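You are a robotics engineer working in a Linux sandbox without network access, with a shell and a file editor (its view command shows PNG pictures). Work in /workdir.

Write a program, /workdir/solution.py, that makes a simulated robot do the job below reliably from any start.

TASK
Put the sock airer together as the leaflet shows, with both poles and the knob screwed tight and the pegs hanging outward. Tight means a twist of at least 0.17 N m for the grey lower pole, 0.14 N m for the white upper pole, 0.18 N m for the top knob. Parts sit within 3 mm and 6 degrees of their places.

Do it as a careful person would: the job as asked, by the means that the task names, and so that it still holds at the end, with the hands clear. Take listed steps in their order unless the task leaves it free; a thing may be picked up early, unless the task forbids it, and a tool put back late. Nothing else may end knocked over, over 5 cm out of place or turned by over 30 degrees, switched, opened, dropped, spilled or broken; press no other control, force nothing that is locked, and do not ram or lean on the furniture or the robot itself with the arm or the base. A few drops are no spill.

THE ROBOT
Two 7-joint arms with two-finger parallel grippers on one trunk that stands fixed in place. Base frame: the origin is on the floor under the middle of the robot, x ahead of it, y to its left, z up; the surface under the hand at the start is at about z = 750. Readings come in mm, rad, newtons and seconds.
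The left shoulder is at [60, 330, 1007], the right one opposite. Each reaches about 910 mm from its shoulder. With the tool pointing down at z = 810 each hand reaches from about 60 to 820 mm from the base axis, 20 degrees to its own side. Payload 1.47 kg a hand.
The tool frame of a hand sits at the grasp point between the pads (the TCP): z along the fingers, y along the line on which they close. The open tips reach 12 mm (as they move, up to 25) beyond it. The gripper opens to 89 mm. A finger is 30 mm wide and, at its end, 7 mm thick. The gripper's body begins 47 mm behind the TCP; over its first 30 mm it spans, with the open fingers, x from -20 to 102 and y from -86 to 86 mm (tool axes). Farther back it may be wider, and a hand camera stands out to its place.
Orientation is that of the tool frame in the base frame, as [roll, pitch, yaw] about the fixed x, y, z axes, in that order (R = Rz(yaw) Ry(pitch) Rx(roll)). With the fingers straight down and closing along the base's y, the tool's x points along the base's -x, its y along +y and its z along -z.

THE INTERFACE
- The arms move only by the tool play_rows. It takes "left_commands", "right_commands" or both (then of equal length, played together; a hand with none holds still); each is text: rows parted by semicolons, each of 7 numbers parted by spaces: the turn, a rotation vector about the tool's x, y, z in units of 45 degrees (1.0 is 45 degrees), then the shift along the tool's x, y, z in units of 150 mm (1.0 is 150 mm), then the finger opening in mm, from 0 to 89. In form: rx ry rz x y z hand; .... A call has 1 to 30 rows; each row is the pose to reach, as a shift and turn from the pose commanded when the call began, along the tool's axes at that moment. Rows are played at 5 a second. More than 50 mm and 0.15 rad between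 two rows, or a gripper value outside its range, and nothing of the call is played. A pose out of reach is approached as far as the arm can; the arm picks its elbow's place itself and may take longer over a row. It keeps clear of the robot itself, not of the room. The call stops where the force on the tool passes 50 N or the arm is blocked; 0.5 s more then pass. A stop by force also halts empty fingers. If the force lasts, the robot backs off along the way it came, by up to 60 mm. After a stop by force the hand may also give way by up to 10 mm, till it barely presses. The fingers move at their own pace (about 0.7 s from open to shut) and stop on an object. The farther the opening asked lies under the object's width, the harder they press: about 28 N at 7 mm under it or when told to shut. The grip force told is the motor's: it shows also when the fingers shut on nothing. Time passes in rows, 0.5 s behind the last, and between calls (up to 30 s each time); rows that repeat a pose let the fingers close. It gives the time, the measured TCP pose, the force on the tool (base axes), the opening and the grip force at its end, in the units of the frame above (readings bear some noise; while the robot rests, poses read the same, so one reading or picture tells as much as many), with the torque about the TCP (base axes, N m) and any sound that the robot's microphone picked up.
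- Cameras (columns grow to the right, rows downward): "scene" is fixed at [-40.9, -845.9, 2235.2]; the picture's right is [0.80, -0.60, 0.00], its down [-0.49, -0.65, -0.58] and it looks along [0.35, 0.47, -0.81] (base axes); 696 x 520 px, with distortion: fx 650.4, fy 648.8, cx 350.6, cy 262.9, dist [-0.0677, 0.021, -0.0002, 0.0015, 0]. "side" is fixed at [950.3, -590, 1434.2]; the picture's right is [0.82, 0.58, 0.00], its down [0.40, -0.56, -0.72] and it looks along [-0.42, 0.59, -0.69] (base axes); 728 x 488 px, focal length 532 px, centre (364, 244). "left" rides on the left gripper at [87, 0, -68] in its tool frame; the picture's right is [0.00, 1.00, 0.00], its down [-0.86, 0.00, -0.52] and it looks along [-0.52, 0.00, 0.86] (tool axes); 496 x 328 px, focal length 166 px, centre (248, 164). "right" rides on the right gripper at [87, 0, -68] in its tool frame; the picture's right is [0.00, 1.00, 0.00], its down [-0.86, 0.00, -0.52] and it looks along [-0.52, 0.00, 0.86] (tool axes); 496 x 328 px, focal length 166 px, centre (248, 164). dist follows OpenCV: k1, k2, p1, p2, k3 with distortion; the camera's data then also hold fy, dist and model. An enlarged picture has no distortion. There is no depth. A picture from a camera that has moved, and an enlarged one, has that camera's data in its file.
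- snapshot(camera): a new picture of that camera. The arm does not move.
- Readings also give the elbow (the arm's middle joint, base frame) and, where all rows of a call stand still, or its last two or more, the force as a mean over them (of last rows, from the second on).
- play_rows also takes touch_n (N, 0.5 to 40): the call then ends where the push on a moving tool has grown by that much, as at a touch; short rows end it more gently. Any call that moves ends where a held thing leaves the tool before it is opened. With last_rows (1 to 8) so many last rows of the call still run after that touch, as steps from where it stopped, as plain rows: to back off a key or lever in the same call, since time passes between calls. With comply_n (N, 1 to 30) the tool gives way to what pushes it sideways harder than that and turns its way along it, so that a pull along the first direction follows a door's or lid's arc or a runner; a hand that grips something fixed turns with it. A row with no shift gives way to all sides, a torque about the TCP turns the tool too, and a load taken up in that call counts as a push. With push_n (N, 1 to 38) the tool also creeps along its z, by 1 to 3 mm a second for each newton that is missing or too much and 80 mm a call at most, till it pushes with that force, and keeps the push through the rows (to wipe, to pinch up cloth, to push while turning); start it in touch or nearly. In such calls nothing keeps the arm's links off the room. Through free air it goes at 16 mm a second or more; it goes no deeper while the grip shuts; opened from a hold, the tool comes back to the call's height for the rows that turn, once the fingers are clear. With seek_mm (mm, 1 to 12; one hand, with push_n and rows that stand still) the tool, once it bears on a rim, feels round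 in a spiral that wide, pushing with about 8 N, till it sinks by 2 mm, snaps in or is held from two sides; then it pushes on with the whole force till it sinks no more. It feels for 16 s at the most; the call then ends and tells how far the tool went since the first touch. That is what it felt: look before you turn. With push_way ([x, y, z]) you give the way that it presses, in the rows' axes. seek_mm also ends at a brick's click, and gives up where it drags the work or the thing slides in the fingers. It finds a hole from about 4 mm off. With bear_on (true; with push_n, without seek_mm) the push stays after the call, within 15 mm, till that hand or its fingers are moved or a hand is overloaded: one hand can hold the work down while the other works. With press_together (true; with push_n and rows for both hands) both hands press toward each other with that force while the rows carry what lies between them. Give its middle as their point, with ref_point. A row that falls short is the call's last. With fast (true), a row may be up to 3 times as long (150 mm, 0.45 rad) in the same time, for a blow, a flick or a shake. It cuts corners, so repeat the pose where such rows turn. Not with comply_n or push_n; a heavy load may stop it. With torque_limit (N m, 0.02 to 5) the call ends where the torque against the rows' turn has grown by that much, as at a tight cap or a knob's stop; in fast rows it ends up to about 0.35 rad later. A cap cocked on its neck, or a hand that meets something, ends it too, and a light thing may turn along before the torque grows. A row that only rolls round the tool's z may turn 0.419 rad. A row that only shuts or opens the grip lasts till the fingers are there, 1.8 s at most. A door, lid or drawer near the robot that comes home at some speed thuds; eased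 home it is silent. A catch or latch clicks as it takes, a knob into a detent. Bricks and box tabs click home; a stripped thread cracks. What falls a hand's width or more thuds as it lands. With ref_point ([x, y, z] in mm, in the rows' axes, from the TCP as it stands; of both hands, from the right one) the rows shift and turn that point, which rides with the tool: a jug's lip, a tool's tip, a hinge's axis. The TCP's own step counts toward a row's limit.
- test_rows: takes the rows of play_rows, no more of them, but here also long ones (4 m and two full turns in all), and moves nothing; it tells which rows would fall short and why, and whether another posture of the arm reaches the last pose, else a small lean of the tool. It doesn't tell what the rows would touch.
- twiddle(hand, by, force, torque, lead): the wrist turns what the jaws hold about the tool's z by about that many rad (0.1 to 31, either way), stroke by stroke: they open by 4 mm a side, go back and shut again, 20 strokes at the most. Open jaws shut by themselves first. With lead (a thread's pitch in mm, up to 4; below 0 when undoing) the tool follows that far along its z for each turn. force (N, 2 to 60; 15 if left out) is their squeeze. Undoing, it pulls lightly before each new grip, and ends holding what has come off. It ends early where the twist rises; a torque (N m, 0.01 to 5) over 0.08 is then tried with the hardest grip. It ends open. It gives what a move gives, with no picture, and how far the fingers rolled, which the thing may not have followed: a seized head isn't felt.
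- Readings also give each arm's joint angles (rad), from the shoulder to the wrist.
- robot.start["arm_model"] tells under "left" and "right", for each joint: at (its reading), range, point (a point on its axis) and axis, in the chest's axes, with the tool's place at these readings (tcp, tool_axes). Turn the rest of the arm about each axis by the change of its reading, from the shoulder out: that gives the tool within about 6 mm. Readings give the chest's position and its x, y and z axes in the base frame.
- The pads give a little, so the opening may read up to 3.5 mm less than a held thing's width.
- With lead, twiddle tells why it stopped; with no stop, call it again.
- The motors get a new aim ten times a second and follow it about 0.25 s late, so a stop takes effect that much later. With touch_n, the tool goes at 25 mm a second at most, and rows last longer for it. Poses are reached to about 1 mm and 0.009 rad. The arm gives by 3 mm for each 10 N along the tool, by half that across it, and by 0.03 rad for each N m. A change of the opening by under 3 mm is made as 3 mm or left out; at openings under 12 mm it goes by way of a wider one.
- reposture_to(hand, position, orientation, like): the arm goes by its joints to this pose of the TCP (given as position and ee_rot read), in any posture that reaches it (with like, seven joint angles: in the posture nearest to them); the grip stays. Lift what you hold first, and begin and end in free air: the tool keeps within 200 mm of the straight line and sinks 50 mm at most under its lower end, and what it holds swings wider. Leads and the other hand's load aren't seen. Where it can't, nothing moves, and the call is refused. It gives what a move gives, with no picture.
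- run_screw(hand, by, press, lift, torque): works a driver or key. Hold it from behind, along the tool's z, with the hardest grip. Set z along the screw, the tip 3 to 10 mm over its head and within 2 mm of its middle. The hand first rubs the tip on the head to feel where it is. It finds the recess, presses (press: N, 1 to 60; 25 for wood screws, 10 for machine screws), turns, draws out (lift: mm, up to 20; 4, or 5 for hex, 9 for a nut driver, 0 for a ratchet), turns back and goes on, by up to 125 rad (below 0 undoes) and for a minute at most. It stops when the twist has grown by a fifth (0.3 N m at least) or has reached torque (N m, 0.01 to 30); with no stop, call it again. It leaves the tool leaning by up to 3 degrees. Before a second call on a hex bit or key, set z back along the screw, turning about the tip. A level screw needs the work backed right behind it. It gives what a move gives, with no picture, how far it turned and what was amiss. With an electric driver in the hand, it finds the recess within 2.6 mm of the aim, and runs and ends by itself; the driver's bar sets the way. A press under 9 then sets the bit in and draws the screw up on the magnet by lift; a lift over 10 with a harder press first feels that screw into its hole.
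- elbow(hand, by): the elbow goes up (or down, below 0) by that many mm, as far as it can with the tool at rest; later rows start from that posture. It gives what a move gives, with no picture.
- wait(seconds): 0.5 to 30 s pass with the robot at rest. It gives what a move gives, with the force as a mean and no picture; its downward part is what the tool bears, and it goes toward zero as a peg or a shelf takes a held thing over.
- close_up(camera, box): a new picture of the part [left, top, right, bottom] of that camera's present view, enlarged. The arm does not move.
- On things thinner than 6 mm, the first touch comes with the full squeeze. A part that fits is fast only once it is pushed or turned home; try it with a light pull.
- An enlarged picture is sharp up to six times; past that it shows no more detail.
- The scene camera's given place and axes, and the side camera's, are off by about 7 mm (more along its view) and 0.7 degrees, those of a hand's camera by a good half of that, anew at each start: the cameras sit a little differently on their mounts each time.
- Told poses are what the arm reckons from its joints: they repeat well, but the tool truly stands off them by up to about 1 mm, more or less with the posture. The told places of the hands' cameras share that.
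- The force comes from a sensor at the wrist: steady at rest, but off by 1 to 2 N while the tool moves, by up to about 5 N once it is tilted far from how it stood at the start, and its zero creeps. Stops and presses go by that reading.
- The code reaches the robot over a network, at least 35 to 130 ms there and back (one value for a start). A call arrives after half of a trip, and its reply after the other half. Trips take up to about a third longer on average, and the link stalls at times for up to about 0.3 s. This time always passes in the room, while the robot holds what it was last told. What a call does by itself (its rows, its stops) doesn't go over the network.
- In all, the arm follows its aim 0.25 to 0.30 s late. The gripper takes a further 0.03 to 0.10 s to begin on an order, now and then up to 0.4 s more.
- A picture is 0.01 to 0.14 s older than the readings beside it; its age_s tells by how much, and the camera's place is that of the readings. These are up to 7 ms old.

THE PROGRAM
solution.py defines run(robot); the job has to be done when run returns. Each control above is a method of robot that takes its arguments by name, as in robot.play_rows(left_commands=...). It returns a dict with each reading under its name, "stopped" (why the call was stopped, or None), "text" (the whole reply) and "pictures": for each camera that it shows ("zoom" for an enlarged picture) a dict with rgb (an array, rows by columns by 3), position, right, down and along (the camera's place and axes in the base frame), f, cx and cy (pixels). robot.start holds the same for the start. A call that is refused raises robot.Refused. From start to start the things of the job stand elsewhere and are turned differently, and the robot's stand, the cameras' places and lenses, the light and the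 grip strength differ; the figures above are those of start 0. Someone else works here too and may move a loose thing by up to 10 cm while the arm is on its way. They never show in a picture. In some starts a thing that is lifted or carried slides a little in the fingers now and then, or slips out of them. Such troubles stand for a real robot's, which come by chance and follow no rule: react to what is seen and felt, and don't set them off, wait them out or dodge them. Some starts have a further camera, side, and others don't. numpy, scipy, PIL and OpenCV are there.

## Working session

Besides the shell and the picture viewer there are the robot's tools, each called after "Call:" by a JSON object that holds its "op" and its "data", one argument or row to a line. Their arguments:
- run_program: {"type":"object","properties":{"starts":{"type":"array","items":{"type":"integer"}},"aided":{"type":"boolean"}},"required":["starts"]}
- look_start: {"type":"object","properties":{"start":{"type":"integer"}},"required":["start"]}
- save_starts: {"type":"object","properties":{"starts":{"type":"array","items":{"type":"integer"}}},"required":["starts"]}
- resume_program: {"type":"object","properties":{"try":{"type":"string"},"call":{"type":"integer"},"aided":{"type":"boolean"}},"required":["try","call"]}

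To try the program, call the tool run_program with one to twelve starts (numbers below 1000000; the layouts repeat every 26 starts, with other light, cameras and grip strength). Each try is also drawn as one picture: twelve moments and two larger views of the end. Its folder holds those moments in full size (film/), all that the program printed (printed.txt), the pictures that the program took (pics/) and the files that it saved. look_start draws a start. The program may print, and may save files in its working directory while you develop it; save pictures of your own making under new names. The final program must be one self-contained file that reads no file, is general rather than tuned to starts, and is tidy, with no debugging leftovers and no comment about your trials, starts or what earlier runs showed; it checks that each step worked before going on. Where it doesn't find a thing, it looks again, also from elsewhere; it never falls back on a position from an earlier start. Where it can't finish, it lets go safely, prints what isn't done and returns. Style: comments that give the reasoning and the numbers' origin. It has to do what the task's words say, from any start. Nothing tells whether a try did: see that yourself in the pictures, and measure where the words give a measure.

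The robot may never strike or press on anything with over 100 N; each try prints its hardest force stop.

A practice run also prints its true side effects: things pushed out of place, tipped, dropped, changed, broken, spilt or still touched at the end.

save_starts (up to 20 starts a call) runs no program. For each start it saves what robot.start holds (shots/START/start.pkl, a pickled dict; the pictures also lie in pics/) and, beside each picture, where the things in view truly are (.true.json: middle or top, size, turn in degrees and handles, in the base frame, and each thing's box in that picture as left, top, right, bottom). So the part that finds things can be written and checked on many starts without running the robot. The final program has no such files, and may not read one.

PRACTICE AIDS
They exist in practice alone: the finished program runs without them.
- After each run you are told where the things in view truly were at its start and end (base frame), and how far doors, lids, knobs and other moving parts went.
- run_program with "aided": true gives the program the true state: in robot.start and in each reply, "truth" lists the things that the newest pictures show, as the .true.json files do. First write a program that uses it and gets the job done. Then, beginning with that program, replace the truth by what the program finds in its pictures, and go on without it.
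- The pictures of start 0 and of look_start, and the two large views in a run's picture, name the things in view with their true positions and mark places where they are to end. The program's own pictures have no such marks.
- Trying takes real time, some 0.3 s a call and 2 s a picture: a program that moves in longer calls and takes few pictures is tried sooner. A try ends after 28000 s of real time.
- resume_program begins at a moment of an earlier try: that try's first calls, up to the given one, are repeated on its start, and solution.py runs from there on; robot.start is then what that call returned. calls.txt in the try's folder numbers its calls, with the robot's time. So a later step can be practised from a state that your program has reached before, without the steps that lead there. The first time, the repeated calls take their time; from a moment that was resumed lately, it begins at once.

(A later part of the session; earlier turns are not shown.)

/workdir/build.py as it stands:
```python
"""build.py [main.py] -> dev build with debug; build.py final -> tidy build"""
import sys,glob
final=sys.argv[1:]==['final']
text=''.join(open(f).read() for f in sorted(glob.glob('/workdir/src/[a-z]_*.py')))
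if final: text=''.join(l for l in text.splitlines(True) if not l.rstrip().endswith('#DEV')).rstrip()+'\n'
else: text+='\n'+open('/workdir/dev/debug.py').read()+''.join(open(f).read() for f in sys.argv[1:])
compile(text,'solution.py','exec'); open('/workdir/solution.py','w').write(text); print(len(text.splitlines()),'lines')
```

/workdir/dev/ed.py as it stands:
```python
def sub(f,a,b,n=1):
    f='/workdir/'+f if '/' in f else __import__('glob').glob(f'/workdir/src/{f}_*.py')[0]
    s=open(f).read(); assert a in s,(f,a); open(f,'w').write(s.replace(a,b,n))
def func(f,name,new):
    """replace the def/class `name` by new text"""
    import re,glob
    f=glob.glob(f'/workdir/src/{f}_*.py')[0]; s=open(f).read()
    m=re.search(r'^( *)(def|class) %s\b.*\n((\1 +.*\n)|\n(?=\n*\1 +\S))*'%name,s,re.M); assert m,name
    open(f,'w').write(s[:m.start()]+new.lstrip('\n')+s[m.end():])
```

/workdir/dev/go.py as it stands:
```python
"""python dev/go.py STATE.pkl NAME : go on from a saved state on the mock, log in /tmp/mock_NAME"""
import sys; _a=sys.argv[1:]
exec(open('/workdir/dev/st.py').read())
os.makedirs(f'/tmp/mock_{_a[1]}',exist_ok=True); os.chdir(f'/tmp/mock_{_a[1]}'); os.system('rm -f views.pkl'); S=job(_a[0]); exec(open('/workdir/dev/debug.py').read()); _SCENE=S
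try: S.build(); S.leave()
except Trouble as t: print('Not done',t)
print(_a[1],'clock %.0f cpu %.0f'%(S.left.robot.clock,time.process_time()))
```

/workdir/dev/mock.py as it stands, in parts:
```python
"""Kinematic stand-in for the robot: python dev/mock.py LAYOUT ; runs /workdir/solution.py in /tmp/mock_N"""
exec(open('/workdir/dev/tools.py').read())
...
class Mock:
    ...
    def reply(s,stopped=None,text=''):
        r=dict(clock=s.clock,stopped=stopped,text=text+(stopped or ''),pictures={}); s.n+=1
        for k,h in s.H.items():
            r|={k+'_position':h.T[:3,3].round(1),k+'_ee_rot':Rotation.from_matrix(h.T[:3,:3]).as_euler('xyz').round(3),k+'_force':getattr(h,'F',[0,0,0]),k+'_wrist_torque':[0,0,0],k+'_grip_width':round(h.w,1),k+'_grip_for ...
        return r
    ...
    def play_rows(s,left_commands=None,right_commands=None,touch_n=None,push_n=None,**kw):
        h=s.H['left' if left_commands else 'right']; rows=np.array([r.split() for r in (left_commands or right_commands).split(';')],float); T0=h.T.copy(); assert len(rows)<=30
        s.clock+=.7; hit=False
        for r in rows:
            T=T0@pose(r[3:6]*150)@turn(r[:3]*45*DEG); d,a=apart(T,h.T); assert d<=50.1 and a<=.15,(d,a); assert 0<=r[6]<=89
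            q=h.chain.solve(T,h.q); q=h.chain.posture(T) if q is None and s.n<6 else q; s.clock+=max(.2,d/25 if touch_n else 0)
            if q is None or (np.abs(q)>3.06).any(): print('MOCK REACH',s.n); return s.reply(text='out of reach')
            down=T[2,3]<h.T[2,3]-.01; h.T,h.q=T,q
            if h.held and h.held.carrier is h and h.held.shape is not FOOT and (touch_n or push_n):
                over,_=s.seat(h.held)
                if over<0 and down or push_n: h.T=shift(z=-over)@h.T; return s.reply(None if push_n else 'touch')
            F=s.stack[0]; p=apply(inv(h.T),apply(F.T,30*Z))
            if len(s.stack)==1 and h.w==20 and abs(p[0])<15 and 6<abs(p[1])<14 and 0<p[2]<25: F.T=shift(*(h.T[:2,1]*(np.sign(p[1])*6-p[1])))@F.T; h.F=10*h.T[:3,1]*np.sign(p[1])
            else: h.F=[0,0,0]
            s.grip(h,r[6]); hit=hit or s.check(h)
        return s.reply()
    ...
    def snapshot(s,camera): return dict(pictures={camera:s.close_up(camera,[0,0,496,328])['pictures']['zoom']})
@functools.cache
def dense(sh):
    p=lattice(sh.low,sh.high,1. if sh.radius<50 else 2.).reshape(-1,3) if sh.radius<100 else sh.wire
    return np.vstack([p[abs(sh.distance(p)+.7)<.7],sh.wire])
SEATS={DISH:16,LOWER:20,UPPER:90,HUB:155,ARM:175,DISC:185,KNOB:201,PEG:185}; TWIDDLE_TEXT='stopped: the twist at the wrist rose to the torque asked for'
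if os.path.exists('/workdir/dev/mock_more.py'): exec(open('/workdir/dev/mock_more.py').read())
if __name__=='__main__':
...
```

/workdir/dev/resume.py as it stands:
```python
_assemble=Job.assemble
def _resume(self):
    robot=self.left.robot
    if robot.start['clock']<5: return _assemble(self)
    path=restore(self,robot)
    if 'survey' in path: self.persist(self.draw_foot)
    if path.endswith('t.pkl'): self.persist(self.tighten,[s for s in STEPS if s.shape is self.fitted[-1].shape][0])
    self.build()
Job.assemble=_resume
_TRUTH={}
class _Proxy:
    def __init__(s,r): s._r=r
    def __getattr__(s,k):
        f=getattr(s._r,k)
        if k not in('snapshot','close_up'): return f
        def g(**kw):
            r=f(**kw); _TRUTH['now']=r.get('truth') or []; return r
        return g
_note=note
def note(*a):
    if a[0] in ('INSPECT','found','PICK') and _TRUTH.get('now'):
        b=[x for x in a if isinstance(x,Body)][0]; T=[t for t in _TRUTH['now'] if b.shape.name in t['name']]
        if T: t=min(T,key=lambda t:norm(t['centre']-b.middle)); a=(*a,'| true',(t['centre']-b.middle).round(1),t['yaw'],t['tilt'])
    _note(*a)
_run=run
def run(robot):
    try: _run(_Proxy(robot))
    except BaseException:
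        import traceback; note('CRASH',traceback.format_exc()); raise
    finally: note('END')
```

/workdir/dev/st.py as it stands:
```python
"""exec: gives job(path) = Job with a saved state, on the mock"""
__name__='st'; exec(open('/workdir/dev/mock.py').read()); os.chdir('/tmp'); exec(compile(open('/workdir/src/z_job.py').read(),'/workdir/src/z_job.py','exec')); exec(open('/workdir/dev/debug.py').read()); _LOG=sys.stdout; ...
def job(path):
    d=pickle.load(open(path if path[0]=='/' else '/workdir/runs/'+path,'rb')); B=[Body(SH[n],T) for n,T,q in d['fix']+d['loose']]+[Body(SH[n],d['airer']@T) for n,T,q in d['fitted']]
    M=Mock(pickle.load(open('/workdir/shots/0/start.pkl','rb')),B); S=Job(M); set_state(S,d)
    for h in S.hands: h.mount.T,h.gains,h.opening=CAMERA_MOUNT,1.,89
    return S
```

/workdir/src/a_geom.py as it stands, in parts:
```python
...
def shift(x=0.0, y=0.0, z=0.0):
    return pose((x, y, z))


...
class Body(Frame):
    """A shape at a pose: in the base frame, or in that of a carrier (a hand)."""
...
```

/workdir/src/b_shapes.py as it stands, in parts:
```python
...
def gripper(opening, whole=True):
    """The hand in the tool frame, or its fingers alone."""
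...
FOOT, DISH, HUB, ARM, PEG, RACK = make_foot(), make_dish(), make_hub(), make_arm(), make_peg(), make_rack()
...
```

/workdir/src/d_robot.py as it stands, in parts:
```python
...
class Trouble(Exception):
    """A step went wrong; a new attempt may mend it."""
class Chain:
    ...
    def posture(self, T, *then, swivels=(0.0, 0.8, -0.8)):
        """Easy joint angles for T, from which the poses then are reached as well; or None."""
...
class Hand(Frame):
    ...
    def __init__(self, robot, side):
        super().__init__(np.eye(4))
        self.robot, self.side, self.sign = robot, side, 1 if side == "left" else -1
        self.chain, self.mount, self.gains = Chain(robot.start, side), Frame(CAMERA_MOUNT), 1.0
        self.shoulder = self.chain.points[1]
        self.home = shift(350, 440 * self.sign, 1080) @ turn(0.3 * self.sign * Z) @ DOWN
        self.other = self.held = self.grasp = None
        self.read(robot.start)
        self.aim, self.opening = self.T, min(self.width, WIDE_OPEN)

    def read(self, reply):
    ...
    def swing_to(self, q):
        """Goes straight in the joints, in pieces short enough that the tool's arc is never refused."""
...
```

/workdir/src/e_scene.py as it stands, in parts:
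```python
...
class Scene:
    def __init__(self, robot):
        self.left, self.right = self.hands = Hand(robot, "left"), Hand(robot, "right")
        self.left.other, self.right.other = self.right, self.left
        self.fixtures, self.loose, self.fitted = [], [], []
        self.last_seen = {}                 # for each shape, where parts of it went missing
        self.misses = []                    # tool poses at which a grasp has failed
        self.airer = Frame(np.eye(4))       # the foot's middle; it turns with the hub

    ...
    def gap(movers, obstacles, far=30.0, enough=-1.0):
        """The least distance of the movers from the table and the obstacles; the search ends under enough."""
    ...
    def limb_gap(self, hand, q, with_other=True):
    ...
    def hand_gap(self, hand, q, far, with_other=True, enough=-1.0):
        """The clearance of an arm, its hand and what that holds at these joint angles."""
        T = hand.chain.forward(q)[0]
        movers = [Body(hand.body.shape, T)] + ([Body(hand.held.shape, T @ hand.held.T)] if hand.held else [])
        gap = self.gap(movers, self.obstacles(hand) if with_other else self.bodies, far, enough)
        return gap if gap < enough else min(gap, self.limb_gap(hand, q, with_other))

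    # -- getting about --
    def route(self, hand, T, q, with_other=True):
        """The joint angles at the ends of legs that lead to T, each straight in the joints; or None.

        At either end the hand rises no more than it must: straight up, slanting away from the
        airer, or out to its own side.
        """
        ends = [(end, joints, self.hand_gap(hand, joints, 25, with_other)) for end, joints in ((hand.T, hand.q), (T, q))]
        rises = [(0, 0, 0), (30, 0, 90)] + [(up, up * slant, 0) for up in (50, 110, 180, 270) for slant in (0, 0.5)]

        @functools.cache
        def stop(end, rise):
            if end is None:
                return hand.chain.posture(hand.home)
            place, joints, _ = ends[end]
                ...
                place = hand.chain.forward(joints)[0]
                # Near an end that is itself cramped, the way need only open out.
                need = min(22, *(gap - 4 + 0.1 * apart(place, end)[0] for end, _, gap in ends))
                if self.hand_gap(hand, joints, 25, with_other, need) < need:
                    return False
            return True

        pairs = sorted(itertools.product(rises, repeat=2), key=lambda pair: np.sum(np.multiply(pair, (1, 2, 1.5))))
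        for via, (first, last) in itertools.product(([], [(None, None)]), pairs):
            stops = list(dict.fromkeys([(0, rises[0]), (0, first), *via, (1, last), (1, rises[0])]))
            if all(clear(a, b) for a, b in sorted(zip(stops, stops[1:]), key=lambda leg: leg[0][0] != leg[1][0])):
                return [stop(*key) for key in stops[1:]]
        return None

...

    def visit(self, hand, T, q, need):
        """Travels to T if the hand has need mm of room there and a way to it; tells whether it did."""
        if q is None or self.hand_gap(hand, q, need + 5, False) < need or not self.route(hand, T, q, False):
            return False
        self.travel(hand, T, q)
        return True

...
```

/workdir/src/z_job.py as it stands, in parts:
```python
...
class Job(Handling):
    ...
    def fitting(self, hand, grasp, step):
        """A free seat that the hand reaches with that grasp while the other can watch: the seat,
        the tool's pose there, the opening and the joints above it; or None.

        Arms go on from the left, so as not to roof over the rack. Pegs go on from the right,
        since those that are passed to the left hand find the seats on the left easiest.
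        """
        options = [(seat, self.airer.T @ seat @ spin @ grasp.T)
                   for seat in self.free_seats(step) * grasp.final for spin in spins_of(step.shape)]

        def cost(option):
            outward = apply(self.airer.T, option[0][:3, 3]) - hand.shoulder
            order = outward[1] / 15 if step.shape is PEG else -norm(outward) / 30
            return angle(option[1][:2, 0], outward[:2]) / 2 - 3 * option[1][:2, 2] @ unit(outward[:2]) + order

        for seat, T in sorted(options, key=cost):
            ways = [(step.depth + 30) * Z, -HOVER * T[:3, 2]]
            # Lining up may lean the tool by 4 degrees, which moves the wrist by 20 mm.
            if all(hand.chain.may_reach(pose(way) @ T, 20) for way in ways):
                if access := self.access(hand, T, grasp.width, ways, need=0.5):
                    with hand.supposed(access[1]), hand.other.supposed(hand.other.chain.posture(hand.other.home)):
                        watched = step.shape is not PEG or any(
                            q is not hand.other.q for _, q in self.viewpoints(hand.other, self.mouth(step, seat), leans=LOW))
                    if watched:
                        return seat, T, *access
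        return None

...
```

```bash
cd /workdir && cat > /tmp/e8.py <<'E'
exec(open('/workdir/dev/ed.py').read())
sub('e','def route(self, hand, T, q, with_other=True):','def route(self, hand, T, q, with_other=True, detours=0):')
sub('e','''        airer, or out to its own side.
''','''        airer, or out to its own side. In between it goes straight, by its home, or by a random detour.
''')
sub('e','''
        @functools.cache
        def stop(end, rise):
            if end is None:
                return hand.chain.posture(hand.home)
''','''        vias = [hand.home_joints, *filter(hand.chain.easy, (hand.q + q) / 2 + self.random.normal(0, 0.5, (detours, 7)))]

        @functools.cache
        def stop(end, rise):
            if end is None:
                return vias[rise]
''')
sub('e','itertools.product(([], [(None, None)]), pairs)','itertools.product([[]] + [[(None, i)] for i in range(len(vias))], pairs)')
sub('e','''        self.airer = Frame''','''        self.random = np.random.default_rng(0)
        self.airer = Frame''')
sub('d','''        self.other = self.held''','''        self.home_joints = self.chain.posture(self.home)
        self.other = self.held''')
sub('z','hand.other.chain.posture(hand.other.home)','hand.other.home_joints')
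func('e','travel','''
    def follow(self, hand, legs):
        for joints in legs or ():
            if np.abs(joints - hand.q).max() > 0.02 and (stopped := hand.swing_to(joints)):
                raise Trouble(f"the {hand.side} hand was stopped on its way: {stopped}")
        return bool(legs)

    def travel(self, hand, T, q):
        """Takes the hand through free air to T, after sending the other one home if it is in the way."""
        def send_home(which, detours=0):
            return self.follow(which, self.route(which, which.home, which.home_joints, detours=detours))

        free = self.hand_gap(hand, q, 25) >= self.hand_gap(hand, q, 25, False) or hand.other.held
        if free and self.follow(hand, self.route(hand, T, q)):
            return
        for detours in (0, 80):
            if not send_home(hand.other, detours) and send_home(hand, detours):     # they hem each other in
                send_home(hand.other, detours)
            if self.follow(hand, self.route(hand, T, q, detours=detours)):
                return
        note("no way", hand.T, hand.q, self.hand_gap(hand, hand.q, 25), self.limb_gap(hand, hand.q), T, q, self.hand_gap(hand, q, 25), self.limb_gap(hand, q))  #DEV
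        raise Trouble(f"no clear way for the {hand.side} hand")
''')
import glob,re
for f in glob.glob('/workdir/src/[g-z]_*.py'):
    s=open(f).read(); open(f,'w').write(re.sub(r'self\.travel\((hand(?:\.other)?|taker), \1\.home\)',r'self.go_home(\1)',s))
sub('e','''    def visit(self''','''    def go_home(self, hand):
        self.travel(hand, hand.home, hand.home_joints)

    def visit(self''')
sub('dev/mock.py',"            F=s.stack[0]; p=","""            if h.w==0 and not h.held:
                for b in s.bodies:
                    if b.shape is PEG and Body(gripper(0,False),h.T).gap(b,3)<(2.9 if push_n else 0):
                        if touch_n: return s.reply('touch')
                        if push_n: b.T=shift(*(rows[0][3:6]*150@T0[:3,:3].T)[:2])@b.T
            F=s.stack[0]; p=""")
E
python /tmp/e8.py && python build.py dev/resume.py; grep -n "go_home\|\.home" src/*.py | cut -c1-140; (timeout 570 python dev/go.py /tmp/s0_peg6.pkl a 2>&1 | tail -4 & timeout 570 python dev/go.py 011_start4/state_knob1.pkl b 2>&1 | tail -4; wait); for m in a b; do ./ev $m | grep "TROUB\|DRAG\|PASS\|FIT\|SET" | sed -E 's/T\((\[[^]]*\])[^)]*\)/\1/g' | cut -c1-110 | head -30; echo; done
```

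```text
2092 lines
src/d_robot.py:90:        self.home = shift(350, 440 * self.sign, 1080) @ turn(0.3 * self.sign * Z) @ DOWN
src/d_robot.py:91:        self.home_joints = self.chain.posture(self.home)
src/e_scene.py:74:        vias = [hand.home_joints, *filter(hand.chain.easy, (hand.q + q) / 2 + self.random.normal(0, 0.5, (detours, 7)))]
src/e_scene.py:120:            return self.follow(which, self.route(which, which.home, which.home_joints, detours=detours))
src/e_scene.py:133:    def go_home(self, hand):
src/e_scene.py:134:        self.travel(hand, hand.home, hand.home_joints)
src/g_survey.py:80:            self.go_home(hand)
src/h_handle.py:178:            self.go_home(taker)
src/h_handle.py:198:        spots = spots[np.argsort(norm(spots - hand.home[:2, 3] - (130, 0)))]
src/z_job.py:109:                    with hand.supposed(access[1]), hand.other.supposed(hand.other.home_joints):
src/z_job.py:309:            self.go_home(hand.other)
src/z_job.py:367:            self.go_home(hand)
MOCK HIT 110 left arm -3.0
MOCK HIT 119 left arm -3.2
MOCK HIT 120 left arm -3.3
a clock 356 cpu 43
MOCK HIT 215 right arm -2.8
MOCK HIT 216 right arm -2.3
Not done the peg does not go down
b clock 869 cpu 76
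[10 15 2 p2] PASS right peg to w 13 [-7. 0. 26.54] True [477.93 -70.14 1052.86]
[24 36 3 p5] FIT left peg [60. -103.92 185.] [438.67 -86.57 961.78]
[61 93 7 p12] FIT right peg [120. 0. 185.] [576.35 -70.12 915.88]
[91 134 14 p19] PASS right peg to w 9.90 [16.95 19.72 -26.41] True [457.55 -74.53 1054.67]
[108 160 15 p22] FIT left peg [60. 103.92 185.] [574.19 94.73 908.52]
[138 199 22 p29] PASS right peg to w 13 [-7. 0. 26.54] True [471.72 -62.81 1055.23]
[153 223 23 p32] FIT left peg [-60. -103.92 185.] [349.64 -17.08 961.85]
[182 262 33 p39] FIT right peg [-120. 0. 185.] [327.03 124.62 915.13]
[200 287 37 p44] DRAG right <peg [610. -262.6 764.7] tilt86.0 yaw132.5 q0.96> [17.49 30.32 -0.] [597.54 -250.4
[209 307 38 p44] TROUBLE there is no getting at the peg
[226 328 40 p49] FIT right peg [-60. 103.92 185.] [448.67 164.28 909.9]

[10 14 2 p2] FIT left knob [0. 0. 201.] [475.95 -51.03 984.81]
[60 106 9 p10] PASS right peg to w 28.40 [7.7 -19.64 7.44] False [484.8 -112.73 1046.82]
[78 132 10 p13] PASS left peg to w 9.90 [16.95 19.72 -26.41] True [504.86 -117.79 1058.84]
[94 155 11 p16] FIT right peg [-60. -103.92 185.] [427.78 -179.2 908.64]
[143 233 15 p19] TROUBLE the peg does not go down
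[145 234 16 p20] FIT right peg [-60. -103.92 185.] [425.13 -177.76 908.44]
[196 311 23 p26] TROUBLE the peg does not go down
[198 312 23 p27] FIT right peg [-120. 0. 185.] [336.37 -72.36 908.43]
[233 367 31 p34] PASS right peg to w 13 [-7. 0. 26.54] True [486.93 -102.76 1057.35]
[249 388 32 p37] FIT left peg [-60. -103.92 185.] [419.18 -148.1 961.31]
[289 456 35 p40] TROUBLE the peg does not go down
[291 457 36 p41] FIT left peg [-60. -103.92 185.] [419.49 -147.95 961.36]
[326 511 39 p44] TROUBLE the peg does not go down
[328 512 39 p45] FIT left peg [-60. -103.92 185.] [419.49 -147.8 961.38]
[368 571 46 p51] TROUBLE the peg does not go down
[370 572 47 p52] FIT left peg [-60. -103.92 185.] [419.63 -147.75 961.24]
[412 641 55 p58] TROUBLE the peg does not go down
[414 642 55 p59] FIT left peg [-60. -103.92 185.] [419.74 -147.79 961.19]
[450 701 60 p62] TROUBLE the peg does not go down
[452 702 60 p63] FIT left peg [-60. -103.92 185.] [419.73 -147.84 961.21]
[486 753 63 p66] TROUBLE the peg does not go down
[488 754 64 p67] FIT left peg [-60. -103.92 185.] [419.76 -147.83 961.29]
[522 806 67 p70] TROUBLE the peg does not go down
[524 807 68 p71] FIT left peg [-60. -103.92 185.] [419.86 -147.87 961.34]
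[564 869 76 p77] TROUBLE the peg does not go down
```

```bash
cd /workdir && ls && wc -l src/* && ./ev b | tail -40 | cut -c1-220
```

```text
build.py
dev
ev
lg
mont.py
pics
runs
shots
solution.py
src
start0
sv
   300 src/a_geom.py
   122 src/b_shapes.py
   318 src/c_vision.py
   208 src/d_robot.py
   184 src/e_scene.py
    80 src/f_grasps.py
   214 src/g_survey.py
   215 src/h_handle.py
   378 src/z_job.py
  2019 total
[449 699 60 p62] proud [0.73 -0.47 5.02] [0. 0. 0.]
[450 701 60 p62] TROUBLE the peg does not go down
[452 702 60 p63] held 0.78 T([0.04 0.01 0.09] [0. -0. -0.])
[452 702 60 p63] FIT left peg [-60. -103.92 185.] T([419.73 -147.84 961.21] [154.5 92.1 -0.3])
[458 708 63 p66] airer True T([472.66 -48.27 749.74] [0. 0. 1.9]) 13 [0.0, 0.0, 0.0, 0.03, 0.89, 0.0, 0.96, 0.0, 0.08, 0.0, 0.08, 0.86, 0.83]
[458 708 63 p66] lined up 3 0.90 T([0.14 -0.11 -0.01] [-0.1 0.2 0.3]) base 0.96 T([1.74 0.78 1.24] [1.5 3.5 1.]) 749.83
[461 714 63 p66] proud [0. -0.03 5.03] [0. 0. 0.]
[465 720 63 p66] proud [0.8 0.47 5.03] [0. 0. 0.]
[469 726 63 p66] proud [0. 0.87 5.03] [0. 0. 0.]
[473 733 63 p66] proud [-0.8 0.47 5.03] [0. 0. 0.]
[477 739 63 p66] proud [-0.8 -0.43 5.03] [0. 0. 0.]
[481 745 63 p66] proud [0. -0.93 5.03] [0. 0. 0.]
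[485 751 63 p66] proud [0.8 -0.43 5.03] [0. 0. 0.]
[486 753 63 p66] TROUBLE the peg does not go down
[488 754 64 p67] held 0.78 T([0.02 0.02 0.08] [0. -0. -0.])
[488 754 64 p67] FIT left peg [-60. -103.92 185.] T([419.76 -147.83 961.29] [154.4 92.1 -0.3])
[494 761 66 p70] airer True T([472.62 -48.2 749.82] [0. 0. 2.]) 13 [0.0, 0.0, 0.0, 0.03, 0.9, 0.0, 0.97, 0.0, 0.08, 0.0, 0.08, 0.86, 0.83]
[494 761 67 p70] lined up 3 0.89 T([0.1 -0.14 -0.02] [-0.1 0.2 0.3]) base 0.97 T([1.75 0.82 1.21] [1.5 3.5 0.9]) 749.87
[497 766 67 p70] proud [-0.09 0.01 4.98] [0. 0. 0.]
[501 772 67 p70] proud [0.81 0.41 4.98] [0. 0. 0.]
[505 779 67 p70] proud [0.01 0.91 4.98] [0. 0. 0.]
[509 785 67 p70] proud [-0.79 0.41 4.98] [0. 0. 0.]
[513 791 67 p70] proud [-0.79 -0.39 4.98] [0. 0. 0.]
[517 797 67 p70] proud [0.01 -0.89 4.98] [0. 0. 0.]
[521 803 67 p70] proud [0.81 -0.49 4.98] [0. 0. 0.]
[522 806 67 p70] TROUBLE the peg does not go down
[524 807 67 p71] held 0.78 T([0.02 0.01 0.08] [0. -0. -0.])
[524 807 68 p71] FIT left peg [-60. -103.92 185.] T([419.86 -147.87 961.34] [154.4 92.2 -0.3])
[530 813 71 p74] airer True T([472.65 -48.27 749.86] [0. 0. 2.]) 13 [0.0, 0.0, 0.0, 0.03, 0.9, 0.0, 0.97, 0.0, 0.07, 0.0, 0.08, 0.87, 0.83]
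[530 813 71 p74] lined up 3 0.90 T([0.08 -0.18 0.07] [-0.1 0.2 0.3]) base 0.97 T([1.74 0.83 1.22] [1.3 3.5 0.9]) 749.93
[536 823 75 p77] airer True T([472.53 -48.44 749.76] [0. 0. 2.]) 13 [0.62, 0.76, 0.93, 0.93, 0.94, 0.0, 0.87, 0.3, 0.14, 0.65, 0.23, 0.72, 0.81]
[536 823 75 p77] lined up 3 0.92 T([0.25 -0.07 0.08] [-0.1 0.2 0.2]) base 0.88 T([1.68 0.78 1.24] [1.2 3.4 1.]) 749.77
[539 829 75 p77] proud [0.01 0.06 4.99] [0. 0. 0.]
[543 835 76 p77] proud [0.81 0.46 4.99] [0. 0. 0.]
[547 842 76 p77] proud [0.01 0.86 4.99] [0. 0. 0.]
[551 848 76 p77] proud [-0.79 0.46 4.99] [0. 0. 0.]
[555 854 76 p77] proud [-0.79 -0.44 4.99] [0. 0. 0.]
[559 860 76 p77] proud [0.01 -0.94 4.99] [0. 0. 0.]
[563 866 76 p77] proud [0.81 -0.44 4.99] [0. 0. 0.]
[564 869 76 p77] TROUBLE the peg does not go down
```

```bash
cd /workdir && cat src/z_job.py
```

```text
# ----------------------------------------------------------------------------------------
# The job.
# ----------------------------------------------------------------------------------------
class Step:
    """A step of the leaflet: parts of a shape go down over depth mm onto a base, to their seats
    in the airer's frame. Threaded parts stop short by their thread and are then twisted tight."""

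    def __init__(self, shape, base, height, depth, radius=0.0, twist=0.0):
        self.shape, self.base, self.depth, self.twist = shape, base, depth, twist
        self.seats = [spin @ shift(radius, 0, height) for spin in SIXTHS[:6 if radius else 1]]


# Each height is that of the parts under it.
STEPS = [Step(DISH, FOOT, 16, 18), Step(LOWER, FOOT, 20, 14, twist=0.17), Step(UPPER, LOWER, 90, 13, twist=0.14),
         Step(HUB, UPPER, 155, 58), Step(ARM, HUB, 175, 26, radius=22), Step(DISC, UPPER, 185, 28),
         Step(KNOB, UPPER, 201, 12, twist=0.18), Step(PEG, ARM, 185, 15, radius=120)]
THREAD = 9.0            # mm, at most, by which a threaded part stands proud before it is turned
TWIST_MARGIN = 0.07     # N m: the wrist's torque reading is off by up to 0.03
LOW = (45, 58, 70)      # degrees off the vertical from which a camera sees under a hovering part
PASS_COST = 1.5         # what passing a part to the other hand counts, against an awkward grasp


class Job(Handling):
    def __init__(self, robot):
        super().__init__(robot)
        self.seats = {}         # where each fitted part belongs

    # -- getting ready --
    def survey(self):
        self.loose = []
        self.find_fixtures()
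        self.calibrate()
        self.seats[self.fitted[0]] = np.eye(4)
        self.take_stock(self.left, [DISH, HUB, DISC, KNOB, LOWER, UPPER])
        self.take_stock(self.right, [ARM, PEG])
        self.fixtures = [body for body in self.fixtures if body.shape is not UNSURVEYED]

    def site(self):
        """Where the foot is best drawn to: both hands have to reach over the whole airer, whose
        arms should not roof over the parts that are needed after them."""
        now = self.airer.T[:3, 3]
        front = self.rack.T[0, 3] + TABLE_CORNER[0] + 90      # its rim 15 mm from the table's edge
        later = [body.middle[:2] for body in self.loose if body.shape in (DISC, KNOB, PEG)]

        def cost(spot):
            far = sum(max(0, norm(spot[:2] - hand.shoulder[:2]) - 530) for hand in self.hands)
            return far + 2 * max([0] + [210 - norm(spot[:2] - part) for part in later]) + 0.2 * norm(spot - now)

        spots = lattice((front, now[1] - 60, TABLE_Z), (max(front, now[0]), now[1] + 60, TABLE_Z), 10).reshape(-1, 3)
        for spot in sorted([now, *spots], key=cost):
            way = [Body(FOOT, pose(place)) for place in np.linspace(spot, now, 6, endpoint=False)]
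            if spot is now or all(foot.gap(body, 15) > 12 for foot in way for body in self.fixtures + self.loose):
                return spot

    def draw_foot(self):
        """Slides the foot to its site. It is too heavy to lift; a pad pushes its stud, which lies
        loosely between the fingers, so that the hand may lean for reach."""
        for _ in range(3):
            foot, way = self.fitted[0], self.site() - self.airer.T[:3, 3]
            note("DRAW", way)  #DEV
            if norm(way) < 25:
                return
            hands = self.hands[::1 if foot.middle[1] > 0 else -1]
            for lean, hand, k in itertools.product((0, 0.17, 0.3), hands, (1, -1)):
                approach = apply(turn(lean * unit(cross(foot.middle - hand.shoulder, Z))), -Z)
                T = frame_zy(apply(foot.world, (20 + 18 * lean) * Z) - tip_of(20) * approach, approach, k * way)
                access = self.access(hand, T, 12, [-HOVER * approach, way, way / 2], foot)
                if access:
                    break
            else:
                raise Trouble("the foot is out of reach")
            hand.fingers(20)
            self.travel(hand, T @ shift(z=-HOVER), access[1])
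            before = foot.middle
            if self.refit_airer([hand.look(before, 85)]) and norm(foot.middle - before) < 4:
                if not hand.line(T, 4, touch_n=TOUCH):
                    hand.line(pose(way + 14 * unit(way)) @ T, 5, touch_n=25)    # 6 mm of play, and the arm gives 8
                    if hand.force @ unit(way) < -4:                             # the foot drags with about 10 N
                        self.airer.T = shift(*(hand.T - T)[:2, 3] - 6 * unit(way)[:2]) @ self.airer.T
                    hand.line(pose(-5 * unit(way)) @ hand.T)
                hand.line(hand.T @ shift(z=-HOVER), 10)
            self.find_airer()
        raise Trouble("the foot does not follow the hand")

    # -- fetching a part --
    def free_seats(self, step):
        return [seat for seat in step.seats if not any(self.seats[body] is seat for body in self.fitted)]

    def fitting(self, hand, grasp, step):
        """A free seat that the hand reaches with that grasp while the other can watch: the seat,
        the tool's pose there, the opening and the joints above it; or None.

        Arms go on from the left, so as not to roof over the rack. Pegs go on from the right,
        since those that are passed to the left hand find the seats on the left easiest.
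        """
        options = [(seat, self.airer.T @ seat @ spin @ grasp.T)
                   for seat in self.free_seats(step) * grasp.final for spin in spins_of(step.shape)]

        def cost(option):
            outward = apply(self.airer.T, option[0][:3, 3]) - hand.shoulder
            order = outward[1] / 15 if step.shape is PEG else -norm(outward) / 30
            return angle(option[1][:2, 0], outward[:2]) / 2 - 3 * option[1][:2, 2] @ unit(outward[:2]) + order

        for seat, T in sorted(options, key=cost):
            ways = [(step.depth + 30) * Z, -HOVER * T[:3, 2]]
            # Lining up may lean the tool by 4 degrees, which moves the wrist by 20 mm.
            if all(hand.chain.may_reach(pose(way) @ T, 20) for way in ways):
                if access := self.access(hand, T, grasp.width, ways, need=0.5):
                    with hand.supposed(access[1]), hand.other.supposed(hand.other.home_joints):
                        watched = step.shape is not PEG or any(
                            q is not hand.other.q for _, q in self.viewpoints(hand.other, self.mouth(step, seat), leans=LOW))
                    if watched:
                        return seat, T, *access
        return None

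    def planner(self, step):
        """Gives plan(hand, grasp, passes): the next move on the way from that grasp to a seat
        with just so many passes from hand to hand, or None."""
        firm = sorted(grasps_of(step.shape), key=lambda grasp: grasp.cost + angle(grasp.T[:3, 2], -Z) * grasp.final)
        firm = [grasp for grasp in firm if step.shape is not PEG or grasp.cost < 0.7]

        @functools.cache
        def plan(hand, grasp, passes):
            if not passes:
                return self.fitting(hand, grasp, step)
            for taken in firm:
                if norm(taken.pads - grasp.pads) > 25 * (step.shape is PEG) and plan(hand.other, taken, passes - 1):
                    for spin in spins_of(step.shape)[::2]:
                        if meeting := self.meeting(hand, grasp, taken.spun(spin)):
                            return taken.spun(spin), *meeting
            return None

        return plan

    def take(self, step, plan):
        """Picks up the part of that step that is easiest to bring to a seat."""
        if not any(body.shape is step.shape for body in self.loose):
            self.search(step.shape)
        parts = sorted((body for body in self.loose if body.shape is step.shape),
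                       key=lambda body: norm(body.middle - self.airer.T[:3, 3]))
        for body in parts:
            options = [(cost + PASS_COST * passes, passes, *pick) for cost, *pick in self.picks(body) for passes in range(4)]
            accesses = {}
            for _, passes, hand, grasp, T in sorted(options, key=lambda option: option[0]):
                if passes or grasp.final:
                    if id(T) not in accesses:
                        accesses[id(T)] = self.access(hand, T, grasp.width, [-HOVER * T[:3, 2], HOVER * Z], body)
                    # For want of a plan with up to two passes, the part is taken to be set down in the open.
                    if (accesses[id(T)] and (passes == 3 or plan(hand, grasp, passes))
                            and self.route(hand, T @ shift(z=-HOVER), accesses[id(T)][1], False)):
                        return self.pick(hand, body, grasp, T, *accesses[id(T)])
            note("no grasp", body, len(accesses), sum(map(bool, accesses.values())))  #DEV
        any(self.drag_out(body) for body in parts if body.shape in (PEG, DISC) or abs(body.world[2, 2]) < 0.5)
        for body in parts:
            self.lose(body)
        raise Trouble(f"there is no getting at the {step.shape.name}")

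    def fetch(self, step):
        """Gets a part of that step into a hand that can fit it; gives the hand and the fitting."""
        if not any(hand.held for hand in self.hands):
            self.take(step, self.planner(step))
        for _ in range(4):
            hand, plan = self.left if self.left.held else self.right, self.planner(step)
            grasp = Grasp(inv(hand.held.T), hand.width, final=hand.grasp.final)
            if fitting := plan(hand, grasp, 0):
                return hand, *fitting
            passing = plan(hand, grasp, 1) or plan(hand, grasp, 2)
            if not passing:
                break
            self.hand_over(hand, *passing)
        self.set_down(self.left if self.left.held else self.right)
        raise Trouble(f"the {step.shape.name} cannot be fitted as it is held")

    # -- fitting it --
    def mouth(self, step, seat):
        """The top of what a part goes down over."""
        return apply(self.airer.T @ seat, step.depth * Z)

    def base_of(self, step, seat):
        return min((body for body in self.fitted if body.shape is step.base),
                   key=lambda body: norm(body.middle - apply(self.airer.T, seat[:3, 3])))

    def place_of(self, step, seat, body):
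        """Where a part belongs, going by its base as that was measured. A round part keeps its turn."""
        base = self.base_of(step, seat)
        place = base.world @ inv(self.seats[base]) @ seat
        if len(step.seats) > 1:
            return place
        return pose(place[:3, 3]) @ swing(body.world[:3, 2], place[:3, 2]) @ pose(R=body.world[:3, :3])

    def line_up(self, hand, step, seat):
        """Measures the held part and its base in the same pictures, so that the errors of the
        arms' readings cancel, and gives the tool's pose with the part seated."""
        body, base = hand.held, self.base_of(step, seat)
        point, radius = self.mouth(step, seat), max(55, body.shape.radius + 10)
        but = [body, *self.fitted] * (body.shape is not PEG)        # only a post is small enough to be hidden
        views = [hand.look(point, radius) or hand.look()]
        for enough in (LIKELY, DOUBTFUL):
            views += self.look_round(hand.other, point, radius, 2, but=but, seen=views, leans=LOW)
            found = self.refit_airer(views)
            if found and self.measure(body, views) > enough:
                break
        else:
            hand.line(shift(z=HOVER) @ hand.aim, 10)
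            if not found:
                self.find_airer()
            raise Trouble(f"the {body.shape.name if found else 'airer'} is not where it was")
        if base.shape is ARM:       # it has 2 degrees of play in its slot
            fit([base], views, {base: (0.005, 0.02, 0.03, 0.5, 0.2, 0.3)}, FINE, [body, *self.fitted])
        free = {view.station: STATION_SLACK for view in views[1:]}
        free |= {body: (0.1, 3) if views[1:] else (0.005, 0.3), self.airer: (1e-4, 1e-4, 0.02, 2, 2, 0.5),
                 base: (0.015 if len(step.seats) > 1 else 0.002, 0.3)}
        near = [other for other in self.fitted if other is base or other.distance(point[None], 99)[0] < 60]
        fit([body, *near], views, free, (2, 1.5, 1, 0.7, 0.7), self.fitted)
        note("lined up", len(views), body.quality, hand.grasp.T @ body.T, "base", base.quality, inv(self.seats[base]) @ base.T, self.airer.T[2, 3])  #DEV
        return self.place_of(step, seat, body) @ inv(body.T)

    def insert(self, hand, step, T):
        """Lowers the held part to T by feel. If it lands on a rim, it feels round for the way in; but
        rubbing would turn the wheel, so an arm or a peg is lifted and set down anew a little aside."""
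        def proud():
            return hand.T[2, 3] - T[2, 3] - THREAD * bool(step.twist)

        for aside in (np.zeros(3), *0.9 * circle(6 * (len(step.seats) > 1))):
            if aside.any():
                hand.line(shift(z=step.depth + 3 - proud()) @ hand.T, 3)
            hand.trim(pose(aside + (step.depth + 3) * Z) @ T, step=3, touch_n=TOUCH)
            hand.line(shift(z=-6) @ hand.aim, 1, touch_n=3) or hand.line(shift(z=-step.depth) @ hand.aim, 2, touch_n=4)
            note("proud", (hand.T - T)[:3, 3], hand.force)  #DEV
            if proud() < 2.5:
                break
        if proud() > 2.5 and len(step.seats) == 1:
            hand.play([hand.aim] * 2, push_n=6, seek_mm=2.5, push_way=(-hand.T[2, :3]).tolist())
            note("proud after seek", (hand.T - T)[:3, 3])  #DEV
        if proud() > 3 or hand.width < 1.5:
            hand.line(shift(z=T[2, 3] + step.depth + 20 - hand.T[2, 3]) @ hand.T, 4, touch_n=12)
            raise Trouble(f"the {step.shape.name} does not go down")

    def inspect(self, hand, step, body):
        """Measures a part on the airer: how far it stands over its place, beside it, and turned."""
        seat = self.seats[body]
        place = self.place_of(step, seat, body)
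        point, radius = apply(place, body.shape.middle), max(55, body.shape.radius + 15)
        views = [view for view in (hand.look(point, radius), hand.other.look(point, radius)) if view]
        for again in (False, True):
            if again:
                views += self.look_round(hand, point, radius, 2, but=self.fitted, leans=(45, 58))
            others = self.fitted
            self.fitted = [other for other in others if other is not body]
            self.refit_airer(views, [body])
            self.fitted = others
            place = self.place_of(step, seat, body)
            starts = [shift(z=z) @ place @ shake for shake in shakes_of(body.shape)[:6] for z in (0, 5, 10, step.depth)]
            if self.measure(body, views, [inv(self.airer.T) @ T for T in starts]) > LIKELY:
                break
        off = inv(self.place_of(step, seat, body)) @ body.world
        note("INSPECT", body, off, "z %.1f" % body.T[2, 3])  #DEV
        if body.quality < DOUBTFUL:
            self.lose(body)
            raise Trouble(f"the {step.shape.name} is not on the airer")
        return off[2, 3], norm(off[:2, 3]), norm(turn_of(off))

    def take_off(self, body, why):
        """Counts a badly fitted part as loose, to be picked up anew."""
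        self.fitted.remove(body)
        body.ride_on(None)
        self.loose.append(body)
        raise Trouble(f"the {body.shape.name} {why}")

    def fit_part(self, step):
        hand, seat, T, opening, q = self.fetch(step)
        body = hand.held
        note("FIT", hand.side, step.shape.name, seat[:3, 3], T)  #DEV
        self.travel(hand, shift(z=step.depth + 30) @ T, q)
        for _ in range(3):
            if hand.line(shift(z=step.depth + 9) @ T, 5, touch_n=TOUCH):
                hand.line(shift(z=8) @ hand.T)
            guess, T = T, self.line_up(hand, step, seat)
            if apart(guess, T)[0] < 6 and apart(guess, T)[1] < 0.1:
                break
        self.insert(hand, step, T)
        self.let_go(hand, opening, self.airer)
        self.fitted.append(body)
        self.seats[body] = seat
        over, beside, turned = self.inspect(hand, step, body)
        # Till the knob clamps them, arms droop by 4 degrees, which lifts their hooks and the disc by 1.5 mm.
        if over > 3 + THREAD * bool(step.twist) or beside > 3 or turned > (5.5 if step.shape is PEG else 8) * DEG:
            self.take_off(body, "does not sit in its place")
        if body.shape is HUB:       # the airer's frame turns with its slots
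            self.airer.T = pose(self.airer.T[:3, 3]) @ turn(heading(body.world) * Z)
        if len(step.seats) == 1 and not step.twist:
            body.T = seat

    def tighten(self, step):
        """Screws a part down from straight above till the twist is reached, and sees that it is down."""
        body = next(body for body in self.fitted if body.shape is step.shape)
        grasp = grasps_of(step.shape)[0]
        axis = apply(body.world, grasp.pads)
        options = [(hand, shift(*axis[:2], body.world[2, 3]) @ spin @ grasp.T)
                   for hand in sorted(self.hands, key=lambda hand: norm(hand.T[:3, 3] - axis))
                   for spin in sorted(spins_of(step.shape), key=lambda spin: -(spin @ grasp.T)[0, 0])]
        for hand, T in options:
            if access := self.access(hand, T, grasp.width, [HOVER * Z], body, need=0.5):
                break
        else:
            raise Trouble(f"the {step.shape.name} is out of reach")
        hand.fingers(access[0])
        if step.shape is KNOB:      # the arms may swing round with it
            self.go_home(hand.other)
        self.travel(hand, shift(z=HOVER) @ T, access[1])
        tight, stopped = False, hand.line(T, 4, touch_n=TOUCH)
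        for _ in range(4):
            if not stopped:
                reply = hand.call("twiddle", hand=hand.side, by=18, force=20, torque=step.twist + TWIST_MARGIN, lead=1.25)
                tight = "rose to the torque" in reply["text"]
                stopped = reply["stopped"] or "stopped:" in reply["text"]
        self.let_go(hand, access[0])
        over, _, _ = self.inspect(hand, step, body)
        if not tight or over > 2.5:
            raise Trouble(f"the {step.shape.name} is not screwed tight")
        for body in self.fitted:        # all are clamped now
            body.T = self.seats[body]

    # -- the whole --
    def recover(self):
        """After trouble: sees what the hands still hold, and how."""
        for hand in self.hands:
            if hand.held:
                hand.fingers(0)
                if hand.width < 1.5:
                    self.lose(hand.held)
                else:
                    self.check_held(hand)

    def persist(self, action, *arguments, attempts=8):
        for attempt in range(attempts):
            try:
                if attempt:
                    self.recover()
                return action(*arguments)
            except Trouble as trouble:
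                note("TROUBLE", trouble)  #DEV
                if attempt == attempts - 1:
                    raise

    def assemble(self):
        self.persist(self.survey)
        checkpoint(self, "survey")  #DEV
        self.persist(self.draw_foot)
        self.build()

    def build(self):
        for step in STEPS:
            while self.free_seats(step):
                checkpoint(self, step.shape.name[:4] + str(len(self.free_seats(step))))  #DEV
                self.persist(self.fit_part, step)
                if step.twist:
                    checkpoint(self, step.shape.name[:4] + "t")  #DEV
                    self.persist(self.tighten, step)
        checkpoint(self, "end")  #DEV

    def leave(self):
        for hand in self.hands:
            if hand.held:
                self.set_down(hand)
        for hand in self.hands:
            self.go_home(hand)


def run(robot):
    job = Job(robot)
    globals()["_SCENE"] = job  #DEV
    try:
        job.assemble()
        print("The airer is put together.")
    except Trouble as trouble:
        print("Not done:", trouble)
    job.leave()
```

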